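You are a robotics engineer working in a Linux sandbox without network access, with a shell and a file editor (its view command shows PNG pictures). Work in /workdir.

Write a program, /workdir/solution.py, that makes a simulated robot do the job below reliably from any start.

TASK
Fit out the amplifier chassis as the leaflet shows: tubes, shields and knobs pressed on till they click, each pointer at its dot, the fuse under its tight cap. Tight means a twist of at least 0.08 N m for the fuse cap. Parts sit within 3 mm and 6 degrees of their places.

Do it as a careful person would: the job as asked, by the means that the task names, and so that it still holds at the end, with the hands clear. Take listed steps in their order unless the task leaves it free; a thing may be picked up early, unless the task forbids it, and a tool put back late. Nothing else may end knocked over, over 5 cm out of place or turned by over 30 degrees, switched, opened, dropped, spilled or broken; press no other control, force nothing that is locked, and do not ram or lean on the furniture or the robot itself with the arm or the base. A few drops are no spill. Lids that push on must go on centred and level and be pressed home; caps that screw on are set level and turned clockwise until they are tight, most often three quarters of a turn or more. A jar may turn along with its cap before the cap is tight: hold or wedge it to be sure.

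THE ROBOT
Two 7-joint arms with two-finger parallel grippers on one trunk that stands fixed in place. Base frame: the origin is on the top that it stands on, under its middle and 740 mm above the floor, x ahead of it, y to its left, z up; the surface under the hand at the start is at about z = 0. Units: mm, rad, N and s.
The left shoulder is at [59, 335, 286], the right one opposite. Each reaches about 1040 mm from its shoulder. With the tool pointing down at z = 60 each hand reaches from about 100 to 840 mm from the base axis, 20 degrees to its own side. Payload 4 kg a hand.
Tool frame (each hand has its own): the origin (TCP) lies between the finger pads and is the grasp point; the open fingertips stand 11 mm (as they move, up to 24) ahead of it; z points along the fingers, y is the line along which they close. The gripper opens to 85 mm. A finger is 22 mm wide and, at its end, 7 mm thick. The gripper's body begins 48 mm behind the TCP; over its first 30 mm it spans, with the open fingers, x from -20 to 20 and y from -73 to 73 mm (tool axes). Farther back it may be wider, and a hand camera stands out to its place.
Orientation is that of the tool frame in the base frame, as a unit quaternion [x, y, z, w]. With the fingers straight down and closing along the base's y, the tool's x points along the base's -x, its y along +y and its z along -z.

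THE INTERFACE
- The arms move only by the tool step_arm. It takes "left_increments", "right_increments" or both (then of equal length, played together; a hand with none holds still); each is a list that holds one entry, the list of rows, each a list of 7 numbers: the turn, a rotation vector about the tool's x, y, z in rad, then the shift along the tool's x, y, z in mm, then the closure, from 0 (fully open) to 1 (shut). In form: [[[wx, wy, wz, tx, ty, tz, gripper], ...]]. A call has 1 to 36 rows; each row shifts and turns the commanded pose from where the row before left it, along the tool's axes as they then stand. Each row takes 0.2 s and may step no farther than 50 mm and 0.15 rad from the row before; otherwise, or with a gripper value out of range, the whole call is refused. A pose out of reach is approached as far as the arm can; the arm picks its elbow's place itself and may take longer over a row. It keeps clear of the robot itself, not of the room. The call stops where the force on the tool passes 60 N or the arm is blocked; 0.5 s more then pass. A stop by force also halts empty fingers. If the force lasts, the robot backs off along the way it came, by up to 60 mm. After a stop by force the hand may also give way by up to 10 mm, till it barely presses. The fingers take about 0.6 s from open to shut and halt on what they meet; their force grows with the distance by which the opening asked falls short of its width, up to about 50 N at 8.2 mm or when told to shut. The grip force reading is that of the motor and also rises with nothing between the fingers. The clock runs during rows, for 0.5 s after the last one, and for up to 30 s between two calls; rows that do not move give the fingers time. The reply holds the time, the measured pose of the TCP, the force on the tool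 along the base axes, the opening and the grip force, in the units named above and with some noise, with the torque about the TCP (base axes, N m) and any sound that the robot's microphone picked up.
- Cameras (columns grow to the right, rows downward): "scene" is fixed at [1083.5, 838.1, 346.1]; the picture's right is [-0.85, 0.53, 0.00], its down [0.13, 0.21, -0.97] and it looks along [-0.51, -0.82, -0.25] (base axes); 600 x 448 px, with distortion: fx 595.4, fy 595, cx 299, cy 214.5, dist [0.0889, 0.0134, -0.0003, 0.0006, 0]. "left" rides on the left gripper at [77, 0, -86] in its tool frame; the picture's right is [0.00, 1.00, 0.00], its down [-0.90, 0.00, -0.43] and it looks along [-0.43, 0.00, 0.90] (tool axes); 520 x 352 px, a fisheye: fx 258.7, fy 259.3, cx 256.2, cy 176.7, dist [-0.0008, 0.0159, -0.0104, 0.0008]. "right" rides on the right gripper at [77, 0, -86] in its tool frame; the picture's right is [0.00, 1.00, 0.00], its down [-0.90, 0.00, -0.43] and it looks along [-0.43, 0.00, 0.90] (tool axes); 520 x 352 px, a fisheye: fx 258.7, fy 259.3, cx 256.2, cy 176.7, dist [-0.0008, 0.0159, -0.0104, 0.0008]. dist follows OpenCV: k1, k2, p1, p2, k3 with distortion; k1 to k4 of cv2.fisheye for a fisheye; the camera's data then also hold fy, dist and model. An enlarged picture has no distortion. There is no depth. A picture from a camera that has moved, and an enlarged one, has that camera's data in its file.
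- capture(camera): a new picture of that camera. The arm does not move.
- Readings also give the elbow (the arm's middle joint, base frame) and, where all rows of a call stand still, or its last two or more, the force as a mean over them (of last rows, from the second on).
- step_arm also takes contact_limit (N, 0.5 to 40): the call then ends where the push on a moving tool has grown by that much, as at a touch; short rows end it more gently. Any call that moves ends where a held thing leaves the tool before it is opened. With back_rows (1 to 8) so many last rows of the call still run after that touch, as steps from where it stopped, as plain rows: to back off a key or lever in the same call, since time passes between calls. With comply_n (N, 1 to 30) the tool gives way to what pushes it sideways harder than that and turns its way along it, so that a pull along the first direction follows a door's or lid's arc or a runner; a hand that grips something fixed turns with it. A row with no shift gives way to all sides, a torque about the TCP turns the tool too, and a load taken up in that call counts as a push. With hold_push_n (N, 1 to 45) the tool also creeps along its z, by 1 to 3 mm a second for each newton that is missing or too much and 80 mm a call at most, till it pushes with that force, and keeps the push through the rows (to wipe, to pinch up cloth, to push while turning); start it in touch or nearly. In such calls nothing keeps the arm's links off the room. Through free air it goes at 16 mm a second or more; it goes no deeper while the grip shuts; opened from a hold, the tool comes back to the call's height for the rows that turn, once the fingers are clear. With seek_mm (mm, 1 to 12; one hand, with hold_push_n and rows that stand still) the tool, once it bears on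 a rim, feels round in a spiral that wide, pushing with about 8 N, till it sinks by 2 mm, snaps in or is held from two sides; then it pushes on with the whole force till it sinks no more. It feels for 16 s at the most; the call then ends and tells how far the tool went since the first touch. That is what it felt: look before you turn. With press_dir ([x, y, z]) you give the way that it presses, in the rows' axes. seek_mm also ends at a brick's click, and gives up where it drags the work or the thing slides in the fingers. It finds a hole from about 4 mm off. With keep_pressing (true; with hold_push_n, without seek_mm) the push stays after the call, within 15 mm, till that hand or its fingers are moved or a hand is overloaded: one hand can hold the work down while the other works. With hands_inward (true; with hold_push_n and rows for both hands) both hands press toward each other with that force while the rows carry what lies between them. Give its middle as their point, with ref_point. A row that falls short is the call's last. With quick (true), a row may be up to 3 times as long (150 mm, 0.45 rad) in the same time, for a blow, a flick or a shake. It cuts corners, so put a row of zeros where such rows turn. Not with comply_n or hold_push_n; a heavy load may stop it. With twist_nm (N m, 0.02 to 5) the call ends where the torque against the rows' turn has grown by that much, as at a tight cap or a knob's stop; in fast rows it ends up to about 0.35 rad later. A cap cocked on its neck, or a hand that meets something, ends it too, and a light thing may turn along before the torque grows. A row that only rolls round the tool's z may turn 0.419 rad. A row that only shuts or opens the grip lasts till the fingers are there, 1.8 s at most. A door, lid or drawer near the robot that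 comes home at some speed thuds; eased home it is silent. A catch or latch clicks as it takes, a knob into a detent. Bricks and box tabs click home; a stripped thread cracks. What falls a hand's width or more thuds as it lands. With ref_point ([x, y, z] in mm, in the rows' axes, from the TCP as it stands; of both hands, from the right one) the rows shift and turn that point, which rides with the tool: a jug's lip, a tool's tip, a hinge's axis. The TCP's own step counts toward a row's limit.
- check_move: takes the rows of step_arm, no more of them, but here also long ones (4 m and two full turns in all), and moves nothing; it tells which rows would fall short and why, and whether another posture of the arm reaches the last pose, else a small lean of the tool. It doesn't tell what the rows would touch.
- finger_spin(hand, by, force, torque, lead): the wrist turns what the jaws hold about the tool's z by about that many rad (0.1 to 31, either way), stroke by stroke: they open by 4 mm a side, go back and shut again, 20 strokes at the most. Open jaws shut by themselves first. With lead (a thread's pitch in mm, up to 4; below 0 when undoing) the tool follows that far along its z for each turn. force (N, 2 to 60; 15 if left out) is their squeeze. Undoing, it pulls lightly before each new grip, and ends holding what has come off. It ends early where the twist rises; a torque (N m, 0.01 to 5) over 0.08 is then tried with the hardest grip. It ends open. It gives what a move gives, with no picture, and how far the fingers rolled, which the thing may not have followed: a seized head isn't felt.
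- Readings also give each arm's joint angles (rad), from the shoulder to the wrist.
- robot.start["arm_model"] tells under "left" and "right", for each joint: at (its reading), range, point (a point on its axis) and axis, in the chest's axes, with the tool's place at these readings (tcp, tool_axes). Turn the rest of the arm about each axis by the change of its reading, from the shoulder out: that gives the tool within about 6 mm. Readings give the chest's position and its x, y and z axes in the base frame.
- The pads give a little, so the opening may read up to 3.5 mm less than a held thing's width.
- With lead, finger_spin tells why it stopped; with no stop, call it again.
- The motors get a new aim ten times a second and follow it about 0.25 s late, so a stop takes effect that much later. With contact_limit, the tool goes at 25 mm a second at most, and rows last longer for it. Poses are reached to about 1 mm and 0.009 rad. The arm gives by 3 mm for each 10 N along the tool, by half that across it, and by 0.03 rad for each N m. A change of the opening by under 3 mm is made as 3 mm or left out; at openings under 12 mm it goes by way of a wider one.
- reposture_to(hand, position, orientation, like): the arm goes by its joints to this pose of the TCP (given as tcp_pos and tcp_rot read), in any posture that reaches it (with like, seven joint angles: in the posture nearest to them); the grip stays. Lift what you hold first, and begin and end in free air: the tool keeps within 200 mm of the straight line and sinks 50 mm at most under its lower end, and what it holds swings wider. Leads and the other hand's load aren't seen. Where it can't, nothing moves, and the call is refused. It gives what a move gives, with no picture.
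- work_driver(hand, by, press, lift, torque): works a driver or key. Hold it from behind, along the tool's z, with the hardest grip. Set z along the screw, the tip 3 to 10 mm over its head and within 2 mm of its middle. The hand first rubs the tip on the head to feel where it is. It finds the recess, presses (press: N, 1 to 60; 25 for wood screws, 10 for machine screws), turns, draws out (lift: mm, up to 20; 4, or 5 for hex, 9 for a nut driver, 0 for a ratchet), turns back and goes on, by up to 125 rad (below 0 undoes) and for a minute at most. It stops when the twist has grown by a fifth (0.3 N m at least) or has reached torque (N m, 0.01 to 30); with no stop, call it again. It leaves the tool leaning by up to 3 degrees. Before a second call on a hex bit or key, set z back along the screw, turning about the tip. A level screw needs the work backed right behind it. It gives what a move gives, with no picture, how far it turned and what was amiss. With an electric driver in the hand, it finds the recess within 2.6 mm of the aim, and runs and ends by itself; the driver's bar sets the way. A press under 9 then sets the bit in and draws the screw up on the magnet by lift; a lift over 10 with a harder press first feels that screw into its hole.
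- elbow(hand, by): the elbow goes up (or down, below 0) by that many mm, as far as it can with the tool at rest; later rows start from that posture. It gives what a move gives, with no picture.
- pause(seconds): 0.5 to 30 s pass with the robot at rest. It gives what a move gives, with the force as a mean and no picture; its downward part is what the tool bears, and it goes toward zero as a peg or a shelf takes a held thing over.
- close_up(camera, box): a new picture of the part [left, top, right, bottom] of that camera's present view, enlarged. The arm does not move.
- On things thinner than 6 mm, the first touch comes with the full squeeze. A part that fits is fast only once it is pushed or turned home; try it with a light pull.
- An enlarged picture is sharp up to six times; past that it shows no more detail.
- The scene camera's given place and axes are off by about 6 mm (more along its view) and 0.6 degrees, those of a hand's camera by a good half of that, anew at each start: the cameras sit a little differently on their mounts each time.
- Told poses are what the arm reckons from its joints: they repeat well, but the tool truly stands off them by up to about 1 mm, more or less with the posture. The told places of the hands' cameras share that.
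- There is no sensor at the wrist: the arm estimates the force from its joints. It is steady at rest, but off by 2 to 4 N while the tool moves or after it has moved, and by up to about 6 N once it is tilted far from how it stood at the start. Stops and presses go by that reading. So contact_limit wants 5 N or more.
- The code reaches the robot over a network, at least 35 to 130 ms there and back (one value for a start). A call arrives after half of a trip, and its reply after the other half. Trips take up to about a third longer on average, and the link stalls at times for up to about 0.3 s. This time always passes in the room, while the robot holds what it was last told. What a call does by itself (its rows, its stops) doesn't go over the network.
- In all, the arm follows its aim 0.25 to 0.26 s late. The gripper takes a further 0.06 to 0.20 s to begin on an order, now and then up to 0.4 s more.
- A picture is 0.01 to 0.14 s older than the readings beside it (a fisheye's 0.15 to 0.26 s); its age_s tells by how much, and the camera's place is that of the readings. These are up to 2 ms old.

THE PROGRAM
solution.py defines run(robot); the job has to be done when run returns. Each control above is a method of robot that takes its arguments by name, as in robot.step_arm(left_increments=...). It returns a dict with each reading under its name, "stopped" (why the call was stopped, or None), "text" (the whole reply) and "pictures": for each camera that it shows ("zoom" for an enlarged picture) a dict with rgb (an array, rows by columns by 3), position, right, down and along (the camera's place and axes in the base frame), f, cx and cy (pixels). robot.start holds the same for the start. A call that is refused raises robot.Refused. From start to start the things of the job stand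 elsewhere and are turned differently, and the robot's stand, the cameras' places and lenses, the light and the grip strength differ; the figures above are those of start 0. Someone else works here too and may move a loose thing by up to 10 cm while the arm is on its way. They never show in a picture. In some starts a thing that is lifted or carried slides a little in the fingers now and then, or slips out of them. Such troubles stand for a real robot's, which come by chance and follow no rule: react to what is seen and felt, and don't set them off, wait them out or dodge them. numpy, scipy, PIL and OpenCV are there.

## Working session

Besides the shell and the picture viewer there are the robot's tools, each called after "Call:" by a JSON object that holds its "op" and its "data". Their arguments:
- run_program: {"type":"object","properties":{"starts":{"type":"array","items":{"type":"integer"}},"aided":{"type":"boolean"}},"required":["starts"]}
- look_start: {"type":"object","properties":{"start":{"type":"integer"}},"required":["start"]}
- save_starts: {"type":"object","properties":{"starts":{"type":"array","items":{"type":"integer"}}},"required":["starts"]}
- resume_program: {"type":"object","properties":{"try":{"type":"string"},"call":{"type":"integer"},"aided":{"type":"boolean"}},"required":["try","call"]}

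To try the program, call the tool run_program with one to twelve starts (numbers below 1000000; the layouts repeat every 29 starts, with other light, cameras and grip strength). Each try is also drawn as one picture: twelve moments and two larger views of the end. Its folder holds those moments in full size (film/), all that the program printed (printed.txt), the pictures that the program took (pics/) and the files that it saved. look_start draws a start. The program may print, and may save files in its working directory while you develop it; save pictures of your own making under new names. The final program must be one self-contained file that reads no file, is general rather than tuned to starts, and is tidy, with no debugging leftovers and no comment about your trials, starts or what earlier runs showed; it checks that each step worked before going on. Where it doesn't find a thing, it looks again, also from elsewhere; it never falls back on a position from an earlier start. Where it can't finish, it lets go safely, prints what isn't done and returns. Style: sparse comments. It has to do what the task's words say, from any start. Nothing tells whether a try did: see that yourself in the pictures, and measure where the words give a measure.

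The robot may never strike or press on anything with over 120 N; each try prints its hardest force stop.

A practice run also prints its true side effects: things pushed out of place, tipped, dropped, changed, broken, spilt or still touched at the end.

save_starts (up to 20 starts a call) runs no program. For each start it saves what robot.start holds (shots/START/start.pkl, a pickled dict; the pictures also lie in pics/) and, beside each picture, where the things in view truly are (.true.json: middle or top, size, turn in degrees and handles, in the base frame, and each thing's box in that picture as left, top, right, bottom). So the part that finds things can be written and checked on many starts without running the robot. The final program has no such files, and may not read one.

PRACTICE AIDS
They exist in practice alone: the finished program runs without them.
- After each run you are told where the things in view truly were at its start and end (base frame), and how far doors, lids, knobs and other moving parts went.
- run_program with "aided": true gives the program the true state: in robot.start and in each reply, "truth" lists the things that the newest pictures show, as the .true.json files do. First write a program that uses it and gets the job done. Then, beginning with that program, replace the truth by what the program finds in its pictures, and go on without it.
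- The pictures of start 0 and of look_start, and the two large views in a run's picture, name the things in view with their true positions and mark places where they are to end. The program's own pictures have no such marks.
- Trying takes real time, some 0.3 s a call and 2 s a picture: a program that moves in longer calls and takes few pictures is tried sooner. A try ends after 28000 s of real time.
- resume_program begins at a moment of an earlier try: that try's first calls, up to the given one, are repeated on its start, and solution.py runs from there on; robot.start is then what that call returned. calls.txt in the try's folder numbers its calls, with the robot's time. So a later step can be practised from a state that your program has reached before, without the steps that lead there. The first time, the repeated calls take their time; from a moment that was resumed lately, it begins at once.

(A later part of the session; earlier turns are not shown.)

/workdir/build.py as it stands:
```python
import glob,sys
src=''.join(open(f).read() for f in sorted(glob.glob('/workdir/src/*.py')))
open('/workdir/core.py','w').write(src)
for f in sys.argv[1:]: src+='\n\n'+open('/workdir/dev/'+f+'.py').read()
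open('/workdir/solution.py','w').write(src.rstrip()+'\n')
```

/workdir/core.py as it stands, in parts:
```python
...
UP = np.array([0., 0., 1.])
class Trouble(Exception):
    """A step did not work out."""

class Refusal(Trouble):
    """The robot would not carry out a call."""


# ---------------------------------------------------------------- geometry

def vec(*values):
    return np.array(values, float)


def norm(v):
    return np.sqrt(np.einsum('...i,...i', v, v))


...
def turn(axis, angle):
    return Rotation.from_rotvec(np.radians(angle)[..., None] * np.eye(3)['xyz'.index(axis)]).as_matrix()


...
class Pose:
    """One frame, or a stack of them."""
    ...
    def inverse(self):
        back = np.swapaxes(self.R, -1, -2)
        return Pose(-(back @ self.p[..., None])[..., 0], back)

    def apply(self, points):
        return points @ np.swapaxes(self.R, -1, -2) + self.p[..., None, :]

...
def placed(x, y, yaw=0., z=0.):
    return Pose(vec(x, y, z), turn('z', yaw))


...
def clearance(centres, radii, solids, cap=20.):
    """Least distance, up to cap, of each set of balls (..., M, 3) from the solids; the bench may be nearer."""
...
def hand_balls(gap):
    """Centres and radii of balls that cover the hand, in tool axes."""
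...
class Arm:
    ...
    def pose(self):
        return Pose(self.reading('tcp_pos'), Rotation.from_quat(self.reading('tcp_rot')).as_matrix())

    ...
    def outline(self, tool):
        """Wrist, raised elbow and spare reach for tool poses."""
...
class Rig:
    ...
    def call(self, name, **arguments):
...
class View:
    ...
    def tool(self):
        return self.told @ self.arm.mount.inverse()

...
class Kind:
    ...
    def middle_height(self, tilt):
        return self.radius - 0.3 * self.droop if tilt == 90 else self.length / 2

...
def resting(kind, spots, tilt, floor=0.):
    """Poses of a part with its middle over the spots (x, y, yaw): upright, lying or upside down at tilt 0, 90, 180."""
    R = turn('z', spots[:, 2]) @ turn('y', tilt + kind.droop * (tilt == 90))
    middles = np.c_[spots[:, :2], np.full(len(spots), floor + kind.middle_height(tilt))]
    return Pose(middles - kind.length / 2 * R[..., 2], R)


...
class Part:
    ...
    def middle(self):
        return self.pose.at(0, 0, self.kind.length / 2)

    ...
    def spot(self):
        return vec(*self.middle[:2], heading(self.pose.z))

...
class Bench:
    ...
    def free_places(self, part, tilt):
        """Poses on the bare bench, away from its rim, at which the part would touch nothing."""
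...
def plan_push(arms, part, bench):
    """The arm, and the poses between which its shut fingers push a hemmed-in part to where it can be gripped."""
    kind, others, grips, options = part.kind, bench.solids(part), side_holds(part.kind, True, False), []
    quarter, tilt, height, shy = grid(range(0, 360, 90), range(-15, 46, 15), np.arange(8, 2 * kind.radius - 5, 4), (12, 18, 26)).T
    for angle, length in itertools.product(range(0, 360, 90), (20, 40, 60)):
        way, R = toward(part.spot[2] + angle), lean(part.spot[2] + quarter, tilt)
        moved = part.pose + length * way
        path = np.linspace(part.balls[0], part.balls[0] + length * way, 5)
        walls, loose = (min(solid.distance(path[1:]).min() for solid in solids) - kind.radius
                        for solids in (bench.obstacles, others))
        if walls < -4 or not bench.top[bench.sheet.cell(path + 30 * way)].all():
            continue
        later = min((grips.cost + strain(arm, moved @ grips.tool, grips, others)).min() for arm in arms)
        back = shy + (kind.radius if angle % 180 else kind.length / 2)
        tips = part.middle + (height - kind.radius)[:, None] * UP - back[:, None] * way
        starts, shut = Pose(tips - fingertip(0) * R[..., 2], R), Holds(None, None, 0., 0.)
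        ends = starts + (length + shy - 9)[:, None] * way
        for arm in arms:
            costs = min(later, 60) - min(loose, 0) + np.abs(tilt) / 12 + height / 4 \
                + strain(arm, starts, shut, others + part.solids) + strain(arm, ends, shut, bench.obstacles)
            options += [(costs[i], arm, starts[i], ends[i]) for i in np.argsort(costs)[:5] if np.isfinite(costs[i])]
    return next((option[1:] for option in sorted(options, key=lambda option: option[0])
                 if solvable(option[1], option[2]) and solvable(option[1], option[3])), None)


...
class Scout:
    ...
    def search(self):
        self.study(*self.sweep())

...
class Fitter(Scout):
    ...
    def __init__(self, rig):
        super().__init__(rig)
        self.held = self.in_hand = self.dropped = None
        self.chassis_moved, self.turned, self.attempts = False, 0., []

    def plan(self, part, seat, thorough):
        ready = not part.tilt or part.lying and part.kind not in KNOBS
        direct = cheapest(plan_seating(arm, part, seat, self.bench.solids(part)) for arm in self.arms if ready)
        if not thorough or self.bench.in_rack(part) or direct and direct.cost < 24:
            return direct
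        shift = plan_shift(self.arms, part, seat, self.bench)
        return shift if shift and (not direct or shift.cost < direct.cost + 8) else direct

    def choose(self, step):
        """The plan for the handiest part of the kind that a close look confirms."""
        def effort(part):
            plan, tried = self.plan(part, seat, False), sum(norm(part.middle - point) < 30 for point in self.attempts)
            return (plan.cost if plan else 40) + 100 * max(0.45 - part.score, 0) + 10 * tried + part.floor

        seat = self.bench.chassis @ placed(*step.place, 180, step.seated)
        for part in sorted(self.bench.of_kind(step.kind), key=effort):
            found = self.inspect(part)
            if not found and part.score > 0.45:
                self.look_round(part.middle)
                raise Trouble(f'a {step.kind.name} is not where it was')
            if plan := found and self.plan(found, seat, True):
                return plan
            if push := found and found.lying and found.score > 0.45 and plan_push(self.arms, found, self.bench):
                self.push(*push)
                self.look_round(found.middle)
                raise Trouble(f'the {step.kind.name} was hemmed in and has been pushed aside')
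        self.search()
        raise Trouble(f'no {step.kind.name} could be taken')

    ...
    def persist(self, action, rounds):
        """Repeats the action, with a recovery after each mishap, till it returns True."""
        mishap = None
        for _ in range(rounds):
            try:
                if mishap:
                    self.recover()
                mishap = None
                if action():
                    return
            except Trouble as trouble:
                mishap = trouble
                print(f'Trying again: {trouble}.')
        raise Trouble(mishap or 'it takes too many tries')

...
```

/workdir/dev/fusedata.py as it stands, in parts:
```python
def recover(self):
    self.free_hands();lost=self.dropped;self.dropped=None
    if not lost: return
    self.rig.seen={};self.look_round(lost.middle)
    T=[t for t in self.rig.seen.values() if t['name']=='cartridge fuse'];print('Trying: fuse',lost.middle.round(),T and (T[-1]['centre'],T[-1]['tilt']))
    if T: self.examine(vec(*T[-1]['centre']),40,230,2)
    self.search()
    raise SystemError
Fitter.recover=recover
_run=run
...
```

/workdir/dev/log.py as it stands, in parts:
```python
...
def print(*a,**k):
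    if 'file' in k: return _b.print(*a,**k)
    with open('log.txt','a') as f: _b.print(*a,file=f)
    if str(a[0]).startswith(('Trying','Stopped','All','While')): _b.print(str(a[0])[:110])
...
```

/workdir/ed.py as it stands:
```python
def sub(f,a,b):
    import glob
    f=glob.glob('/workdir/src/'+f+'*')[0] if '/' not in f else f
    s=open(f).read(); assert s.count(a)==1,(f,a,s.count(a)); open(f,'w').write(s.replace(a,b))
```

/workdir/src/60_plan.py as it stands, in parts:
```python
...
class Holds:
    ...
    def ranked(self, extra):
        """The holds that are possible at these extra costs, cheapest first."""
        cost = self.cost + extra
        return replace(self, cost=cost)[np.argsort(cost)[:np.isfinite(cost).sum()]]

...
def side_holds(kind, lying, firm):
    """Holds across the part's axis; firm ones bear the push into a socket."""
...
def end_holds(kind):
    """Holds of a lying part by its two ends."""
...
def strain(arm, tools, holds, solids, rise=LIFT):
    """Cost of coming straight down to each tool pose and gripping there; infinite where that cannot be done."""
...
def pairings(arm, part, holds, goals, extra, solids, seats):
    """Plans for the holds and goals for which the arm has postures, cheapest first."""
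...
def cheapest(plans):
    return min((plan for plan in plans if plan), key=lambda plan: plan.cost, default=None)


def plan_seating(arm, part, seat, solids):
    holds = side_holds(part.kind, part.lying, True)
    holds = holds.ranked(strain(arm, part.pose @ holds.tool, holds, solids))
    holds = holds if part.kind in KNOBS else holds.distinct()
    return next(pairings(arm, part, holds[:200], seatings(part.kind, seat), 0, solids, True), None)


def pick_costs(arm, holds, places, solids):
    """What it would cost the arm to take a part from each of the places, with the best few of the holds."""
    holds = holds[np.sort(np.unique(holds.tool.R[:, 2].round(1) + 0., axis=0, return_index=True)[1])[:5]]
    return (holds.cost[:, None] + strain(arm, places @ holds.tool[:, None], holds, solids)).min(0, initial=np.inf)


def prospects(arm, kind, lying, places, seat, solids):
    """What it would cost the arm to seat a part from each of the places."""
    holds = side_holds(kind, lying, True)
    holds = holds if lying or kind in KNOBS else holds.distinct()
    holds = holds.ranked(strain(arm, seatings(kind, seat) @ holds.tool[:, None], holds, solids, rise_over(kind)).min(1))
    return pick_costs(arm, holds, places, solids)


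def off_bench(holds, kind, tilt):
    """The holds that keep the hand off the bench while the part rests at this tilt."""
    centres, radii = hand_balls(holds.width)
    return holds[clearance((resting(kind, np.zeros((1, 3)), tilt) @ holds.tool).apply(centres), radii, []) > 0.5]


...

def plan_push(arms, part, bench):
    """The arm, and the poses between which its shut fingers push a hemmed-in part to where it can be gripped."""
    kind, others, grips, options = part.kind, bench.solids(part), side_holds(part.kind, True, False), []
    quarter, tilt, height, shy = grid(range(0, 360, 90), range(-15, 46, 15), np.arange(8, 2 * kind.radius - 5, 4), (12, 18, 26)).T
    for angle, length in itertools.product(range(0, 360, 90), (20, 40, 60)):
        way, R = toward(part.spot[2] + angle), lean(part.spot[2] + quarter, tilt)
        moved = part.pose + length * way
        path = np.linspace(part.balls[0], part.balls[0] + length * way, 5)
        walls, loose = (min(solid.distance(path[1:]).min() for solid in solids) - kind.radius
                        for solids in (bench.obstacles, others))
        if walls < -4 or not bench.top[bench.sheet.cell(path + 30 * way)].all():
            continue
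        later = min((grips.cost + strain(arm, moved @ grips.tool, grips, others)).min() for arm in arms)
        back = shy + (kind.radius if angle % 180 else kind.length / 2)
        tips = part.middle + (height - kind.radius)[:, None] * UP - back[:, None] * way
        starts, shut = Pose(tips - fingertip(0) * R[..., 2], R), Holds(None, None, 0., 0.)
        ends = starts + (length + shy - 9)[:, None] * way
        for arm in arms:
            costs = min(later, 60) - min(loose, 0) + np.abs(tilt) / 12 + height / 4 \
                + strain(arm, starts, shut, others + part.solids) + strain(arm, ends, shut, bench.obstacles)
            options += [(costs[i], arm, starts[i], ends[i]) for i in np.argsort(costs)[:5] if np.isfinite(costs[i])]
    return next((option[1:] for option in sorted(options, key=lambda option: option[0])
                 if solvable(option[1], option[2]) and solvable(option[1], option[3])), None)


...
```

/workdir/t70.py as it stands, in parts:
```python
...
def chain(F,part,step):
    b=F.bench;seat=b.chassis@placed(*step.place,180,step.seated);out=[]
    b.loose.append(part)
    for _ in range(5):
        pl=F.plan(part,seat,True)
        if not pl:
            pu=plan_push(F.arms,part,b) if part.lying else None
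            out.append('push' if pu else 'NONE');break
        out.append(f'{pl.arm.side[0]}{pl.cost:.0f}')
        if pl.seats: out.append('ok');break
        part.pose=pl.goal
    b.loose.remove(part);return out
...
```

```bash
cd /workdir && python3 - <<'E'
import re
s=open('src/60_plan.py').read()
a=s.index('def off_bench');b=s.index('def plan_push')
new='''def righted(kind, tilt):
    """The tilt that a part should rest at next: a short one that has fallen over is stood up by quarter turns."""
    return max(tilt - 90, 0) if kind.short else tilt


@cache
def shift_holds(kind, before, after):
    """Families of holds that keep the hand off the bench while the part rests at either tilt."""
    families = []
    for holds in [side_holds(kind, 90 in (before, after), False)] + [end_holds(kind)] * (before == 90 and 40 < kind.length < 78):
        if after == 180:
            holds = replace(holds, tool=Pose(kind.length * UP, turn('x', 180.)) @ holds.tool)
        centres, radii = hand_balls(holds.width)
        for tilt in {before, after}:
            holds = holds[clearance((resting(kind, np.zeros((1, 3)), tilt) @ holds.tool).apply(centres), radii, []) > 0.5]
        families.append(holds)
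    return families


def shifts(arms, part, places, tilt, later, solids):
    """For each arm, family of holds and spin about the part's axis: the best plans that take it to the places."""
    later = later + norm(places.p - part.pose.p) / 400
    spins = [placed(0, 0, yaw) for yaw in range(0, 360 if part.tilt == 180 != tilt else 1, 20)]
    for arm, holds, spin in itertools.product(arms, shift_holds(part.kind, part.tilt, tilt), spins):
        holds = replace(holds, tool=spin @ holds.tool)
        holds = holds.ranked(strain(arm, part.pose @ holds.tool, holds, solids))
        holds = holds[np.sort(np.unique(holds.tool.R.round(1) + 0., axis=0, return_index=True)[1])[:12]]
        goals = places @ spin.inverse()
        usable = np.flatnonzero(np.isfinite(later) & (arm.outline(goals @ holds.tool[:, None])[2] > 2).any(0))
        best = usable[np.argsort(later[usable])[:120]]
        yield itertools.islice(pairings(arm, part, holds, goals[best], later[best], solids, False), 8)


def plan_shift(arms, part, tilt, seat, bench):
    """Lays a part, at this tilt, where it can be seated from, or else where an arm can take it further."""
    kind, solids, able = part.kind, bench.solids(part), arms
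    places = bench.free_places(part, tilt)
    places = places[::len(places.p) // 1500 + 1]
    if righted(kind, tilt) == tilt:
        seating = {arm: prospects(arm, kind, tilt == 90, places, seat, solids) for arm in arms}
        plan = cheapest(next((plan for plan in plans if any(plan_seating(arm, Part(kind, plan.goal), seat, solids) for arm in arms)), None)
                        for plans in shifts(arms, part, places, tilt, np.min([*seating.values()], 0), solids))
        able = [arm for arm in arms if np.isfinite(seating[arm]).any()]
        if plan or not able:
            return plan
    holds = shift_holds(kind, tilt, righted(kind, tilt))[0].ranked(0)
    later = 30 + np.min([pick_costs(arm, holds, places, solids) for arm in able], 0)
    return cheapest(next(plans, None) for plans in shifts(arms, part, places, tilt, later, solids))


'''
open('src/60_plan.py','w').write(s[:a]+new+s[b:])
from ed import sub
sub('80','''        shift = plan_shift(self.arms, part, seat, self.bench)
''','''        shift = plan_shift(self.arms, part, righted(part.kind, part.tilt), seat, self.bench)
        if not shift and not direct and righted(part.kind, part.tilt) != part.tilt:
            return plan_shift(self.arms, part, part.tilt, seat, self.bench)
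''')
s=open('t70.py').read().replace("part.pose=pl.goal","part.pose=pl.goal;part.pose=resting(part.kind,part.spot[None],part.tilt)[0] if part.tilt else part.pose;out[-1]+=f'>{part.tilt}'")
open('t70.py','w').write(s)
E
python3 build.py hooks log; grep -n "plan_shift" dev/*.py; export OMP_NUM_THREADS=1 OPENBLAS_NUM_THREADS=1;  (timeout 550 python3 t70.py 0 $(seq 0 2 28) > /tmp/a.txt 2>&1 &  timeout 550 python3 t70.py 1 $(seq 1 2 28) > /tmp/b.txt 2>&1; wait); cat /tmp/a.txt /tmp/b.txt | grep -c "'ok'"; cat /tmp/a.txt /tmp/b.txt | grep -v "'ok'"; cat /tmp/a.txt /tmp/b.txt | grep "'ok'" | awk 'NR%4==0'
```

```text
101
8 no state
14 black knob 180 [837. 208.] chassis [134. 139.] ['NONE'] 2
3 black knob 90 [731. 893.] chassis [108. 388.] ['push'] 3
9 no state
11 no state
27 black knob 180 [712. 660.] chassis [ 81. 199.] ['NONE'] 1
0 cream knob 180 [624. 221.] chassis [-28. 201.] ['l60>90', 'l27>0', 'l12', 'ok'] 3
2 black knob 180 [757. 265.] chassis [127. 199.] ['l62>90', 'l27>0', 'l12', 'ok'] 3
4 cream knob 180 [765. 404.] chassis [ 64. 335.] ['l60>90', 'l28>0', 'l13', 'ok'] 2
6 black knob 180 [508. 701.] chassis [-141.  283.] ['l60>90', 'l28>0', 'l11', 'ok'] 3
10 fuse cap 180 [802. 396.] chassis [172. 377.] ['l53>90', 'l15', 'ok'] 3
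12 fuse cap 180 [676. 322.] chassis [ 21. 310.] ['l60>90', 'l17', 'ok'] 3
16 red knob 90 [567. 361.] chassis [-128.  342.] ['l56>90', 'l35>0', 'r14', 'ok'] 8
18 red knob 90 [763. 324.] chassis [ 76. 310.] ['l42>0', 'l13', 'ok'] 2
20 red knob 90 [627. 368.] chassis [-40. 296.] ['l29>0', 'l13', 'ok'] 2
22 black knob 90 [654. 313.] chassis [-47. 244.] ['l41>0', 'l15', 'ok'] 2
24 red knob 90 [688. 392.] chassis [ 69. 380.] ['l55>90', 'l28>0', 'l13', 'ok'] 8
26 fuse cap 90 [730. 866.] chassis [ 49. 388.] ['l14', 'ok'] 0
28 fuse cap 90 [734. 839.] chassis [-172. -322.] ['l54>0', 'l11', 'ok'] 3
1 black knob 90 [584. 869.] chassis [-57. 410.] ['l59>90', 'l27>0', 'l12', 'ok'] 5
3 black knob 90 [736. 863.] chassis [117. 359.] ['l69>90', 'l29>0', 'l12', 'ok'] 5
5 black knob 180 [745. 402.] chassis [ 92. 383.] ['l60>90', 'l28>0', 'l12', 'ok'] 3
7 fuse cap 180 [790. 380.] chassis [ 36. 309.] ['l55>90', 'r21', 'ok'] 3
13 black knob 180 [752. 609.] chassis [146. 192.] ['l56>180', 'l60>90', 'l33>0', 'l11', 'ok'] 5
15 fuse cap 180 [683. 841.] chassis [ 84. 367.] ['l56>90', 'l14', 'ok'] 2
17 black knob 180 [798. 306.] chassis [137. 219.] ['l62>90', 'l28>0', 'l12', 'ok'] 3
19 red knob 180 [537. 755.] chassis [-157.  372.] ['l60>90', 'l28>0', 'l11', 'ok'] 3
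21 fuse cap 180 [701. 359.] chassis [ 20. 353.] ['l53>90', 'l22', 'ok'] 3
23 black knob 180 [774. 619.] chassis [ 31. 217.] ['l68>90', 'l32>0', 'l15', 'ok'] 2
25 black knob 180 [637. 279.] chassis [-52. 277.] ['l60>90', 'l28>0', 'l13', 'ok'] 3
27 black knob 90 [768. 738.] chassis [141. 274.] ['l60>90', 'l56>90', 'l38>0', 'l12', 'ok'] 9
```

```bash
cd /workdir && cat > e4.py <<'E'
from ed import sub
sub('60','''    kind, others, grips, options = part.kind, bench.solids(part), side_holds(part.kind, True, False), []
''','''    kind, others, grips, options = part.kind, bench.solids(part), shift_holds(part.kind, part.tilt, part.tilt)[0], []
''')
sub('60','''        back = shy + (kind.radius if angle % 180 else kind.length / 2)
        tips = part.middle + (height - kind.radius)[:, None] * UP - back[:, None] * way
''','''        back = shy + (kind.length / 2 if part.lying and not angle % 180 else kind.radius)
        tips = vec(*part.middle[:2], part.floor) + height[:, None] * UP - back[:, None] * way
''')
sub('60','np.arange(8, 2 * kind.radius - 5, 4), (12, 18, 26))','np.arange(8, 2 * kind.middle_height(part.tilt) - 4, 4), (12, 18, 26))')
sub('80','''found and found.lying and found.score > 0.45 and''','''found and (found.lying or found.kind.short) and found.score > 0.45 and''')
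E
python3 e4.py; python3 build.py hooks log; sed -i 's/if part.lying else None/if 1 else None/' t70.py; cat dev/drops.py; cat dev/drops.txt; cat dev/resume.py; cat dev/res.txt; cat dev/hooks.py | cut -c1-200; cat dev/log.py
```

```text
_CFG=eval(open('/workdir/dev/drops.txt').read())
STEPS[:]=[STEPS[i] for i in _CFG['steps']]
_rng=np.random.default_rng(_CFG.get('seed',0));_drops={}
_carry2=Fitter.carry
def carry(self,goal,h):
    n=len(self.bench.fitted);arm=self.held.arm
    if _drops.get(n,0)<_CFG['per'] and not self.held.part.tilt*(self.held.part.kind.length<30):
        if not _drops: globals()['_rng']=np.random.default_rng(int(self.bench.chassis.p[0]+self.bench.chassis.p[1])+_CFG.get('seed',0))
        _drops[n]=_drops.get(n,0)+1;f=_rng.choice(_CFG['where'])
        if f>0:
            r=np.array(arm.route(goal@self.in_hand.inverse()+h*UP,self.solids(),Part(self.held.part.kind,self.in_hand).balls,3))
            L=np.r_[0,np.cumsum(np.abs(np.diff(r,axis=0)).max(1))];s=f*L[-1];q=np.array([np.interp(s,L,c) for c in r.T]);r=[*r[L<s],q]
            for a,b in zip(r,r[1:]): arm.swing(a,b)
        else:
            t=arm.aim;arm.move(Pose(t.p+_rng.uniform(0,25)*UP,t.R@turn('y',_rng.uniform(-25,25))))
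        print('   INJECT',f);arm.grip(self.held.hold.opening+4);arm.follow([],still=3);arm.grip(0);self.check_grip()
    _carry2(self,goal,h)
Fitter.carry=carry
_persist=Fitter.persist
def persist(self,action,rounds):
    try: _persist(self,action,min(rounds,_CFG.get('rounds',10)))
    except Trouble as t:
        if not hasattr(action,'args'): raise
        n=action.args[0];print('Stopped step',n,t);self.free_hands();self.dropped=None
        if len(self.bench.fitted)==n: self.bench.fitted.append(Part(STEPS[n].kind,placed(0,0,0,-500)))
Fitter.persist=persist
if not _CFG.get('tighten'): Fitter.tighten=lambda self,cap:None
for _k in (RECTIFIER,POWER,PREAMP,SHIELD):
    if _k not in [s.kind for s in STEPS]:
        pass
_levels=Bench.levels
def levels(self):
    for z,c,k in _levels(self):
        yield z,c,[q for q in k if not self.fallen or q in [s.kind for s in STEPS] or q.short or q is SHIELD]
Bench.levels=levels
dict(steps=[9],per=1,where=[0,0,0,.3,.6],rounds=3)
import os
_RES=open('/workdir/dev/res.txt').read().split()
def _start(self):
    d=_pk.load(open(_RES[0],'rb'));KN={k.name:k for k in (RECTIFIER,POWER,PREAMP,SHIELD,FUSE,CAP,*KNOBS)}
    b=self.bench=Bench(Pose(*d['chassis']));b.sheet=Sheet((200,1000),d['origin'][1]+vec(0,1400-1e-3),4)
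    b.rack=Pose(*d['rack']);b.leaflets=[Pose(*x) for x in d['leaflets']];b.top,b.bare,b.stand=d['top'],d['bare'],d['stand']
    b.clutter=[Clutter(b.sheet,d['away']<1)]
    b.loose,b.fitted=([Part(KN[n],Pose(*p),sc,a) for n,p,sc,a in d[k]] for k in('loose','fitted'))
    b.foreign=d.get('foreign',(b.sheet.xy[...,0]<380));b.fallen={KN[n] for n in d.get('fallen',[])};self.sweeps=1
    self.arms=[]
    for side,err,col,m in d['arms']:
        a=self.rig.arms[side=='right'];a.mount_error,a.bench_colour,a.mount=err,col,Pose(*m);self.arms.append(a)
    self.busy={a for a in self.arms if a.pose.p[2]<400};self.rig.count=d['call']+3
    return True
Fitter.start=_start
STEPS[:]=STEPS[:len(_pk.load(open(_RES[0],'rb'))['fitted'])+(int(_RES[1]) if len(_RES)>1 else 99)]
/workdir/runs/025_start9/s0343.pkl
import pickle as _pk
_n=[0];_look=Arm.look
def look(self,*a,**k):
    v=_look(self,*a,**k);_n[0]+=1
    import inspect
    tag=inspect.stack()[1].function
    _pk.dump(dict(pic=v.lens,side=self.side,gap=float(self.reading('finger_gap')),err=self.mount_error,mount=(self.mount.p,self.mount.R),tag=tag,truth=self.rig.last_truth,note=getattr(self.rig,'note',
    v.n=_n[0]
    return v
Arm.look=look
_call=Rig.call
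def call(self,name,**k):
    try: r=_call(self,name,**k)
    except Refusal as e:
        print('  REFUSED',getattr(self,'count',0),np.round(k.get('position',0)),np.round(k.get('like',0),2),self.reply[k.get('hand','left')+'_joint angles'],e);raise
    if hasattr(self,'seen'): self.seen.update({(t['name'],tuple(np.round(np.array(t['centre'])/15))):t for t in r.get('truth') or []})
    self.last_truth=r.get('truth');self.count=getattr(self,'count',0)+1
    extra=[l[:160] for l in r['text'].split('\n') if not l.startswith(('left_','right_','time','chest','taken')) and 'joints allow' not in l and 'times; it' not in l]
    if name in('step_arm','reposture_to','finger_spin'):
        h=k.get('hand') or ('left' if 'left_increments' in k else 'right');a=self.arms[h=='right']
        q=r[h+'_joint angles']
        with open('moves.txt','a') as f: print(self.count,name[:4],h[0],r['time'],r[h+'_tcp_pos'],'e',(a.pose.p-(a.aim.p if name=='step_arm' else k.get('position',a.aim.p))).round(1).tolist(),'F',r[h+
    extra=[e[:70] for e in extra if 'changed by as much' not in e and 'snap' not in e and 'sank and' not in e and 'push on' not in e]
    if extra: print('  call',self.count,extra)
    return r
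Rig.call=call

_MODEL={'left': {'at': [-0.13701, 0.27576, -0.68836, 1.57813, 0.17733, 1.35228, 2.5693], 'range': [[-3.05433, 3.05433], [-2.19911, 2.19911], [-3.05433, 3.05433], [0.03491, 2.53073], [-3.05433, 3.05433
_init=Rig.__init__
def init(self,robot):
    self.last_truth=robot.start.get('truth')
    if robot.start['time']>0:
        st=dict(robot.pause(seconds=0.5));st['arm_model']=_MODEL
        st['pictures']={s:robot.capture(camera=s)['pictures'][s] for s in('left','right')}
        robot.start=st;self.resumed=True
    _init(self,robot)
    if hasattr(self,'resumed'):
        for a in self.arms: a.opening=0. if a.reading('grasp_force')>20 else float(min(85,a.reading('finger_gap')))
Rig.__init__=init
import builtins as _b,time as _time
def print(*a,**k):
    if 'file' in k: return _b.print(*a,**k)
    with open('log.txt','a') as f: _b.print(*a,file=f)
    if str(a[0]).startswith(('Trying','Stopped','All','While')): _b.print(str(a[0])[:110])
def _true(rig,kind,near):
    names={'fuse':'cartridge fuse'};n=names.get(kind.name,kind.name.replace(' knob',' pointer knob'))
    L=[t for t in rig.last_truth or [] if t['name']==n]
    return min(L,key=lambda t:norm(vec(*t['centre'])-near),default=None)
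def _err(f,label,pose,kind):
    m=pose.at(0,0,kind.length/2);t=_true(f.rig,kind,m)
    if t:
        e=t['centre']-m;tl=np.degrees(np.arccos(pose.z[2].clip(-1,1)));yw=round(wrap(t['yaw']+90-pose.yaw)) if kind in KNOBS else 0
        print(f'   [{label}]',kind.name,e.round(1),'tilt',t['tilt'],'/',round(float(tl),1),'yaw',yw,'!!' if norm(e)>3.2 or abs(t['tilt']-tl)>3 or abs(yw)>4 else '')
def _note(self,p): self.rig.note=(p.kind.name,p.pose.p.tolist(),p.pose.R.tolist())
_confirm=Fitter.confirm
def confirm(self,arm,part):
    _note(self,part);_err(self,'pick',part.pose,part.kind);_confirm(self,arm,part);self.rig.note=None
Fitter.confirm=confirm
_take=Fitter.take
def take(self,plan):
    print(' ',self.rig.count,plan.part.kind.name,plan.arm.side,'seat' if plan.seats else f'shift to {plan.goal.p[:2].round()}',plan.part.middle.round(),plan.part.tilt,'cost',round(plan.cost),'score',round(plan.part.score,2));return _take(self,plan)
Fitter.take=take
_carry=Fitter.carry
def carry(self,goal,h):
    _carry(self,goal,h);p=self.load();_err(self,'held',p.pose,p.kind);_note(self,p)
Fitter.carry=carry
_let=Fitter.let_go
def let_go(self,pose,parts):
    print('   release off',(self.load().pose.p-pose.p).round(1));return _let(self,pose,parts)
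Fitter.let_go=let_go
_feel=Arm.feel_for_hole
def feel(self,w):
    z=self.pose.p[2];r=_feel(self,w);print('   SEEK',self.rig.count,w,r);return r
Arm.feel_for_hole=feel
_follow=Arm.follow
def follow(self,poses,still=0,**o):
    y=self.pose.yaw;r=_follow(self,poses,still,**o)
    if 'twist_nm' in o: print('   stroke',round(wrap(y-self.pose.yaw)),r,self.reading('moment'),[(t['centre'][2],t['yaw']) for t in self.rig.last_truth or [] if t['name']=='fuse cap'])
    return r
Arm.follow=follow
_recover=Fitter.recover
def recover(self):
    p=self.held and not self.gripping() and self.load()
    if p: print('   DROP',self.rig.count,p.kind.name,'from',self.held.part.middle.round(),'at',p.middle.round(),'seats',self.held.seats)
    self.rig.seen={};_recover(self)
    if p: print('   dropped now',[(t['centre'],t['tilt']) for t in self.rig.seen.values() if t['name'].replace('pointer ','').replace('cartridge ','')==p.kind.name],'seen',[(q.middle.round().tolist(),q.tilt,round(float(q.score),2)) for q in self.bench.of_kind(p.kind)])
Fitter.recover=recover
_fit=Fitter.advance;_last=[None]
def advance(self,n):
    self.rig.note=None
    if n<len(self.bench.fitted)-1: return True
    if n!=_last[0]: print(f'== {STEPS[n].kind.name} call {self.rig.count} cpu {_time.process_time():.0f}')
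    _last[0]=n
    return _fit(self,n)
Fitter.advance=advance
def _dump(self,name):
    b=self.bench;P=lambda p:(p.p,p.R)
    _pk.dump(dict(chassis=P(b.chassis),rack=P(b.rack),leaflets=[P(f) for f in b.leaflets],away=b.clutter[0].away.astype('f4'),origin=b.sheet.origin,top=b.top,bare=b.bare,stand=b.stand,foreign=b.foreign,fallen=[k.name for k in b.fallen],
        loose=[(p.kind.name,P(p.pose),p.score,p.area) for p in b.loose],fitted=[(p.kind.name,P(p.pose),1,0) for p in b.fitted],
        arms=[(a.side,a.mount_error,a.bench_colour,P(a.mount)) for a in self.arms],call=self.rig.count,n=_n[0]),open(name,'wb'))
_choose=Fitter.choose
def choose(self,step):
    _dump(self,f's{self.rig.count:04d}.pkl');return _choose(self,step)
Fitter.choose=choose
_inspect=Fitter.inspect
def inspect(self,part):
    _note(self,part);r=_inspect(self,part);self.rig.note=None
    if r is None: print('   not confirmed',part.kind.name,part.middle.round(),round(part.score,2),'view',_n[0],[(p.kind.name,p.middle.round(),round(p.score,2)) for p in self.bench.loose if norm(p.middle-part.middle)<60])
    return r
Fitter.inspect=inspect
_search=Fitter.search
def search(self):
    print('   SEARCH',self.rig.count,_n[0]);_search(self)
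Fitter.search=search
```

```bash
cd /workdir && cat > e5.py <<'E'
from ed import sub
sub('10','''class Refusal(Trouble):
    """The robot would not carry out a call."""
''','''class Refusal(Trouble):
    """The robot would not carry out a call."""


class Impasse(Exception):
    """Trying again would not help."""


MISHAPS = (Trouble, ArithmeticError, LookupError, ValueError, cv2.error)
''')
sub('80','''        self.search()
        raise Trouble(f'no {step.kind.name} could be taken')
''','''        self.searches.append(step)
        if self.searches.count(step) > 4:
            raise Impasse(f'no {step.kind.name} is to be had')
        self.search()
        raise Trouble(f'no {step.kind.name} could be taken')
''')
sub('80','self.chassis_moved, self.turned, self.attempts = False, 0., []','self.chassis_moved, self.turned, self.attempts, self.searches = False, 0., [], []')
sub('80','''            except Trouble as trouble:
                mishap = trouble
''','''            except MISHAPS as trouble:
                mishap = trouble
''')
sub('80','''        raise Trouble(mishap or 'it takes too many tries')''','''        raise Impasse(mishap or 'it takes too many tries')''')
sub('80','''            except Trouble as trouble:
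                print(f'While''','''            except MISHAPS as trouble:
                print(f'While''')
sub('80','''    except Trouble as trouble:
        print(f'Stopped: {trouble}.''','''    except Impasse as impasse:
        print(f'Stopped: {impasse}.''')
s=open('dev/drops.py').read().replace('except Trouble as t:','except Impasse as t:');open('dev/drops.py','w').write(s)
E
python3 e5.py; python3 build.py hooks log; cat t56.py; cat dev/fusedata.py; sed -n 1,200p src/30_view.py
```

```text
from t53 import *
from t49 import crop
TRUE={1:(745,187,23),2:(737,-241,23),6:(689,253,71),13:(719,148,23),21:(747,-211,36),27:(675,173,23)}
if __name__=='__main__':
  ims=[]
  for s,P in TRUE.items():
    G=groups(f'runs/037_start{s}');print(s,[(g[1][0][-7:-4],g[3]) for g in G])
    for g in G[1:]:
        F,V,T=setup_group(g)
        for v in V:
            im=crop(v,vec(*P),45,240);cv2.putText(im,f'{s}',(2,12),0,.4,(255,255,255));ims.append(im)
    while len(ims)%5: ims.append(np.zeros((240,240,3),'u1'))
  mont(ims,'v/m.png',5,1)
def recover(self):
    self.free_hands();lost=self.dropped;self.dropped=None
    if not lost: return
    self.rig.seen={};self.look_round(lost.middle)
    T=[t for t in self.rig.seen.values() if t['name']=='cartridge fuse'];print('Trying: fuse',lost.middle.round(),T and (T[-1]['centre'],T[-1]['tilt']))
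    if T: self.examine(vec(*T[-1]['centre']),40,230,2)
    self.search()
    raise SystemError
Fitter.recover=recover
_run=run
def run(robot):
    try: _run(robot)
    except SystemError: pass
# ---------------------------------------------------------------- pictures

def told_pose(picture):
    R = np.c_[picture['right'], picture['down'], picture['along']]
    return Pose(vec(*picture['position']), Rotation.from_matrix(R).as_matrix())


def nudge(error):
    """A small displacement: three shifts, then three turns in degrees."""
    return Pose(error[:3], Rotation.from_rotvec(np.radians(error[3:])).as_matrix())


def project(lens, eye, points):
    local = (points - eye.p) @ eye.R
    flat, depth = local[..., :2], local[..., 2:]
    if lens.get('model') == 'fisheye':
        angle = np.arctan2(norm(flat)[..., None], depth)
        flat = unit(flat) * angle * np.polyval([*lens['dist'][::-1], 1], np.minimum(angle, 1.3) ** 2)
    else:
        flat = flat / np.maximum(depth, 1)
    return flat * [lens['f'], lens.get('fy', lens['f'])] + [lens['cx'], lens['cy']]


def sample(image, pixels):
    pixels = np.clip(pixels, -1e4, 1e4).astype(np.float32)
    return cv2.remap(image, pixels[..., 0], pixels[..., 1], cv2.INTER_LINEAR, borderMode=cv2.BORDER_REPLICATE)


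def in_sight(origin, points, solids):
    """Which points no solid's box hides from the origin."""
    seen, ways = np.ones(points.shape[:-1], bool), unit(points - origin)
    for solid in solids:
        toward_it = solid.frame.p - origin
        if toward_it @ toward_it - (ways @ toward_it).max(initial=0) ** 2 > solid.half @ solid.half:
            continue
        eye, ray = -toward_it @ solid.frame.R, (points - origin) @ solid.frame.R + 1e-9
        a, b = (-solid.half - eye) / ray, (solid.half - eye) / ray
        enter, leave = np.minimum(a, b).max(-1), np.maximum(a, b).min(-1)
        seen &= (enter > leave) | (enter > 0.999) | (leave < 0)
    return seen


class View:
    def __init__(self, picture, arm):
        self.lens, self.arm, self.told = picture, arm, told_pose(picture)
        self.image = cv2.GaussianBlur(picture['rgb'].astype(np.float32), (0, 0), 0.6)
        self.free = np.ones(self.image.shape[:2], np.uint8)
        self.free[[0, 1, -2, -1]] = self.free[:, [0, 1, -2, -1]] = 0
        self.mask_fingers(arm.gap)

    @property
    def eye(self):
        return self.told @ nudge(self.arm.mount_error)

    @property
    def tool(self):
        return self.told @ self.arm.mount.inverse()

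    @cached_property
    def colours(self):
        """The picture's opponent colours less the bench's."""
        colours = opponents(self.image)
        seen = cv2.blur(colours, (5, 5))[self.free > 0][::5]
        bench = self.arm.bench_colour
        for width in (0.05, 0.04, 0.03):
            near = (np.abs(seen - bench) < [1.5, width, 3 * width]).all(1)
            if near.mean() > 0.04:
                bench = np.median(seen[near], 0)
        return colours - bench.astype(np.float32)

    @cached_property
    def likeness(self):
        """For each named colour, how like it each pixel is, from 0 to 1."""
        light, red, blue = cv2.split(cv2.GaussianBlur(self.colours, (0, 0), 1.1))
        tint = red + 0.25 * blue
        glare = tint + 0.1 * blue + 0.25 * np.maximum(light - 0.15, 0)
        grey = band(tint, 0.02, 0.065, 0.16, 0.21) * band(blue, -0.27, -0.18, 0.2, 0.3)
        warm = np.maximum(band(red, 0.04, 0.08, 0.17, 0.22), band(self.image[..., 0], 236, 248, 256, 257) * (red < 0.17))
        return dict(bench=band(glare, -0.06, -0.025, 0.025, 0.06) * band(blue, -0.2, -0.12, 0.16, 0.24),
                    paper=band(glare, 0.025, 0.06, 0.2, 0.28) * band(blue, -0.28, -0.18, 0.18, 0.28),
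                    wood=band(red, 0.1, 0.16, 0.34, 0.42) * band(blue, -0.7, -0.55, -0.28, -0.18),
                    metal=grey, black=grey * np.clip(0.5 - 1.3 * light, 0.3, 1),
                    cream=warm * band(blue + red / 2, -0.235, -0.175, -0.05, -0.005) * np.clip(1 + 2 * light, 0, 1),
                    brown=band(red, 0.25, 0.38, 0.62, 0.8) * np.clip(0.3 - 3 * light, 0, 1),
                    red=band(red, 0.3, 0.5, 2, 3) * band(blue, -0.65, -0.52, 0, 0.1),
                    blue=band(red, -2, -1, -0.3, -0.15) * band(blue, 0.3, 0.5, 2, 3))

    def project(self, points):
        return project(self.lens, self.eye, points)

    def pick(self, image, points):
        return sample(image, self.project(points).reshape(len(points), -1, 2)).reshape(points.shape[:-1] + image.shape[2:])

    def mask_fingers(self, gap):
        h, tip, slack = gap / 2, fingertip(gap), 1 if self.arm.mount_error.any() else 6
        blocks = [(11, h, h + 8, tip, tip - 38), (8, h, h + 14, tip - 5, tip - 38), (20, h - 2, h + 36, tip - 36, -75),
                  (20, 0, h, -47, -75)]
        for (x, near, far, front, back), side in itertools.product(blocks, (-1, 1)):
            corners = grid(np.linspace(-x - slack, x + slack, 3), side * np.linspace(near - slack, far + slack, 3),
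                           np.linspace(back, front + slack, 3))
            outline = cv2.convexHull(self.project(self.tool.apply(corners)).round().astype(np.int32))
            cv2.fillConvexPoly(self.free, outline, 0)

    def shows(self, points, solids=()):
        """Which points are in the picture with nothing in front of them."""
        pixels = self.project(points).round().astype(int)
        rows, columns = self.free.shape
        seen = self.free[pixels[..., 1].clip(0, rows - 1), pixels[..., 0].clip(0, columns - 1)] > 0
        return seen & in_sight(self.eye.p, points, solids)

    def find_edges(self, points, outward, tangents, tints, reach):
        """Looks across model edges for the strongest step; a tint is the colour step outward, or zero for any.

        Returns the strengths, the pixels found and the picture's directions across the edges.
        """
        pixels = self.project(points)
        along = unit(self.project(points + 0.1 * tangents) - pixels)
        across = along[:, ::-1] * [1, -1]
        across *= np.sign(((self.project(points + 0.1 * outward) - pixels) * across).sum(1) + 1e-12)[:, None]
        span = np.maximum(reach * self.lens['f'] / norm(points - self.eye.p), 2)
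        count = 2 * int(min(span.max(), 30)) + 5
        offsets = span[:, None] * np.linspace(-1, 1, count)
        line = pixels[:, None] + offsets[..., None] * across[:, None]
        profile = sum(sample(self.image, line + shift * along[:, None]) for shift in (-1, 0, 1)) / 3
        pitch = offsets[:, 1] - offsets[:, 0]
        step = np.gradient(profile, axis=1) / (pitch[:, None, None] * (profile.mean((1, 2), keepdims=True) + 25))
        strength = np.where(tints.any(1)[:, None], np.einsum('nkc,nc->nk', step, unit(tints)), norm(step))
        best, rows = strength[:, 1:-1].argmax(1) + 1, np.arange(len(points))
        before, peak, after = (strength[rows, best + k] for k in (-1, 0, 1))
        fine = np.clip(0.5 * (after - before) / np.maximum(2 * peak - before - after, 1e-6), -1, 1)
        found = pixels + (offsets[rows, best] + fine * pitch)[:, None] * across
        return np.where(peak >= np.maximum(before, after), peak, 0), found, across


class Sheet:
    """A level raster over the bench: rows run along x, columns along y."""

    def __init__(self, xs, ys, pitch):
        self.pitch, self.origin = pitch, vec(xs[0], ys[0])
        self.xy = np.stack(np.meshgrid(np.arange(*xs, pitch), np.arange(*ys, pitch), indexing='ij'), -1)

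    def points(self, z):
        return np.dstack([self.xy, np.full(self.xy.shape[:2], z)])

    def cell(self, points):
        index = ((points[..., :2] - self.origin) / self.pitch).round().astype(int)
        return tuple(np.moveaxis(index.clip(0, np.subtract(self.xy.shape[:2], 1)), -1, 0))


def band(values, a, b, c, d):
    """Rises from 0 at a to 1 at b, and falls from c to d."""
    return np.clip(np.minimum((values - a) / (b - a), (d - values) / (d - c)), 0, 1)


def opponents(rgb):
    """Log brightness, red against green, blue against yellow."""
    r, g, b = np.moveaxis(np.log(np.asarray(rgb, np.float32) + 12), -1, 0)
    return np.stack([(r + g + b) / 3, r - g, b - (r + g) / 2], -1)


def match_edges(view, frame, edges, reach, solids):
    """Those of a thing's level edge points that were found, their pixels and the directions across them."""
    local, outward, tints = edges
    points, outward = frame.apply(local), outward @ frame.R.T
    strength, pixels, across = view.find_edges(points, outward, np.cross(UP, outward), tints, reach)
    seen = view.shows(points + UP, solids)
    good = seen & (strength > 0.035)
    return local[good], pixels[good], across[good], seen.sum()


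def fit_edges(view, frame, edges, solids=(), reaches=(4, 2.5, 1.2, 0.8)):
    """The thing's frame as this view shows it, and the share of its visible edges that agree."""
    for reach in reaches:
        local, pixels, across, seen = match_edges(view, frame, edges, reach, solids)
        if len(local) < 30:
            return frame, 0.
        scale = norm(frame.apply(local) - view.eye.p) / view.lens['f']

        def moved(v):
            return frame @ placed(v[0], v[1], v[3], v[2])

        def misses(v):
            miss = ((view.project(moved(v).apply(local)) - pixels) * across).sum(1) * scale
            return np.r_[miss, 0.15 * moved(v).p[2], 0.02 * v]

        fit = least_squares(misses, np.zeros(4), loss='cauchy', f_scale=reach / 4)
        frame = moved(fit.x)
    return frame, (np.abs(fit.fun[:-5]) < 0.5).sum() / seen


def edge_model(circles, lines):
    """Points, outward directions and colour steps of level circles and straight edges."""
    edges = []
    for places, radius, z, tint in circles:
        ways = toward(np.arange(0, 360, 15 if radius > 5 else 22.5))
        edges += [(vec(*place, z) + radius * way, way, tint) for place in places for way in ways]
    for middle, way, half, tint in lines:
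        edges += [(middle + s * np.cross(UP, way), way, tint) for s in np.linspace(-half, half, int(half / 4))]
    return [np.array(column, float) for column in zip(*edges)]
```

```bash
cd /workdir && export OMP_NUM_THREADS=1 OPENBLAS_NUM_THREADS=1; cat t53.py; python3 t56.py; grep -h "Trying\|DROP\|INJECT" runs/037_*/log.txt | cut -c1-150
```

```text
"""groups of examine views with state, for fallen short parts"""
from off import *
import sys,time
SM={'fuse cap':CAP,'red pointer knob':RED,'black pointer knob':BLACK,'cream pointer knob':CREAM}
def groups(d):
    S=[(pickle.load(open(f,'rb'))['n'],f) for f in sorted(glob.glob(d+'/s[0-9]*.pkl'))]
    G=[];last=None
    for f in sorted(glob.glob(d+'/v*.pkl')):
        try: dd=pickle.load(open(f,'rb'))
        except Exception: continue
        if dd['tag']!='examine': last=None;continue
        p=dd['pic'];T=told_pose(p)@nudge(dd['err']);ray=T.R@vec((260-p['cx'])/p['f'],(260-p['cy'])/p['f'],1);c=T.p+ray*(15-T.p[2])/ray[2]
        rad=260/p['f']*norm(T.p-c);n=int(f[-7:-4]);k=3 if rad>160 else 2
        if last is not None and len(G[-1][1])<G[-1][3] and norm(last-c)<60 and G[-1][3]==k: G[-1][1].append(f);G[-1][2].append(c)
        else: G.append([max([s for s in S if s[0]<n],default=S[0])[1],[f],[c],k])
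        last=c
    return [(s,fs,np.mean(cs,0),k) for s,fs,cs,k in G if len(fs)==k]
def setup_group(g):
    F=load_state(g[0]);V=[load_view(f,F.rig,True) for f in g[1]]
    T={(t['name'],*t['centre']):t for v in V for t in v.d['truth'] or [] if t['name'] in SM}
    return F,V,list(T.values())
if __name__=='__main__':
  for d in sys.argv[1:]:
    seen=set()
    for g in groups(d):
        F,V,T=setup_group(g);b=F.bench;R=135 if g[3]==3 else 40
        for t in T:
            P=vec(*t['centre']);key=(t['name'],*(P/8).round(),t['tilt'],g[3])
            if norm((P-g[2])[:2])<R and t['tilt']>10 and key not in seen:
                seen.add(key);kind=SM[t['name']];floor=0 if P[2]<30 else 54
                u=fit_part(V,kind,vec(*P[:2],0),0,b.screens,floor=floor)
                tr=[traced(V,kind,u.middle,tl,floor) for tl in(0,90,180)];best=max(tr,key=lambda p:p.score)
                print(d[-2:],g[3],kind.name[:5],t['tilt'],floor,f'upright {u.score:.2f} off {norm((u.middle-P)[:2]):.1f} ptr {pointer(V,u)[0]:.2f} |',*[f'{p.score:.2f}' for p in tr],'OK' if abs(best.tilt-t['tilt'])<30 else 'WRONG',(best.middle-P).round(1),f'colour {agreement(V,kind,best.pose[None],3,b.screens)[0][0]:.2f}',flush=True)
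1 [('027', 2), ('030', 3), ('033', 2)]
2 [('033', 2), ('036', 3), ('039', 2)]
6 [('027', 2), ('030', 3), ('033', 2)]
13 [('027', 2), ('030', 3), ('033', 2)]
21 [('033', 2), ('036', 3), ('039', 2)]
27 [('027', 2), ('030', 3), ('033', 2)]
   INJECT 0.0
Trying again: the fuse slipped out.
Trying: fuse [731. 203.  95.] ([745.0, 187.0, 23.0], 90)
   INJECT 0.0
Trying again: the fuse slipped out.
Trying: fuse [730. 136.  97.] ([719.0, 148.0, 23.0], 90)
   INJECT 0.0
Trying again: the fuse slipped out.
Trying: fuse [ 756. -245.   95.] ([737.0, -241.0, 23.0], 90)
   INJECT 0.3
Trying again: the fuse slipped out.
Trying: fuse [ 748. -211.   85.] ([747.0, -211.0, 36.0], 0)
   INJECT 0.0
Trying again: the fuse slipped out.
Trying: fuse [666. 196.  85.] ([675.0, 173.0, 23.0], 90)
   INJECT 0.6
Trying again: the fuse slipped out.
Trying: fuse [689. 253. 142.] ([689.0, 253.0, 71.0], 0)
```

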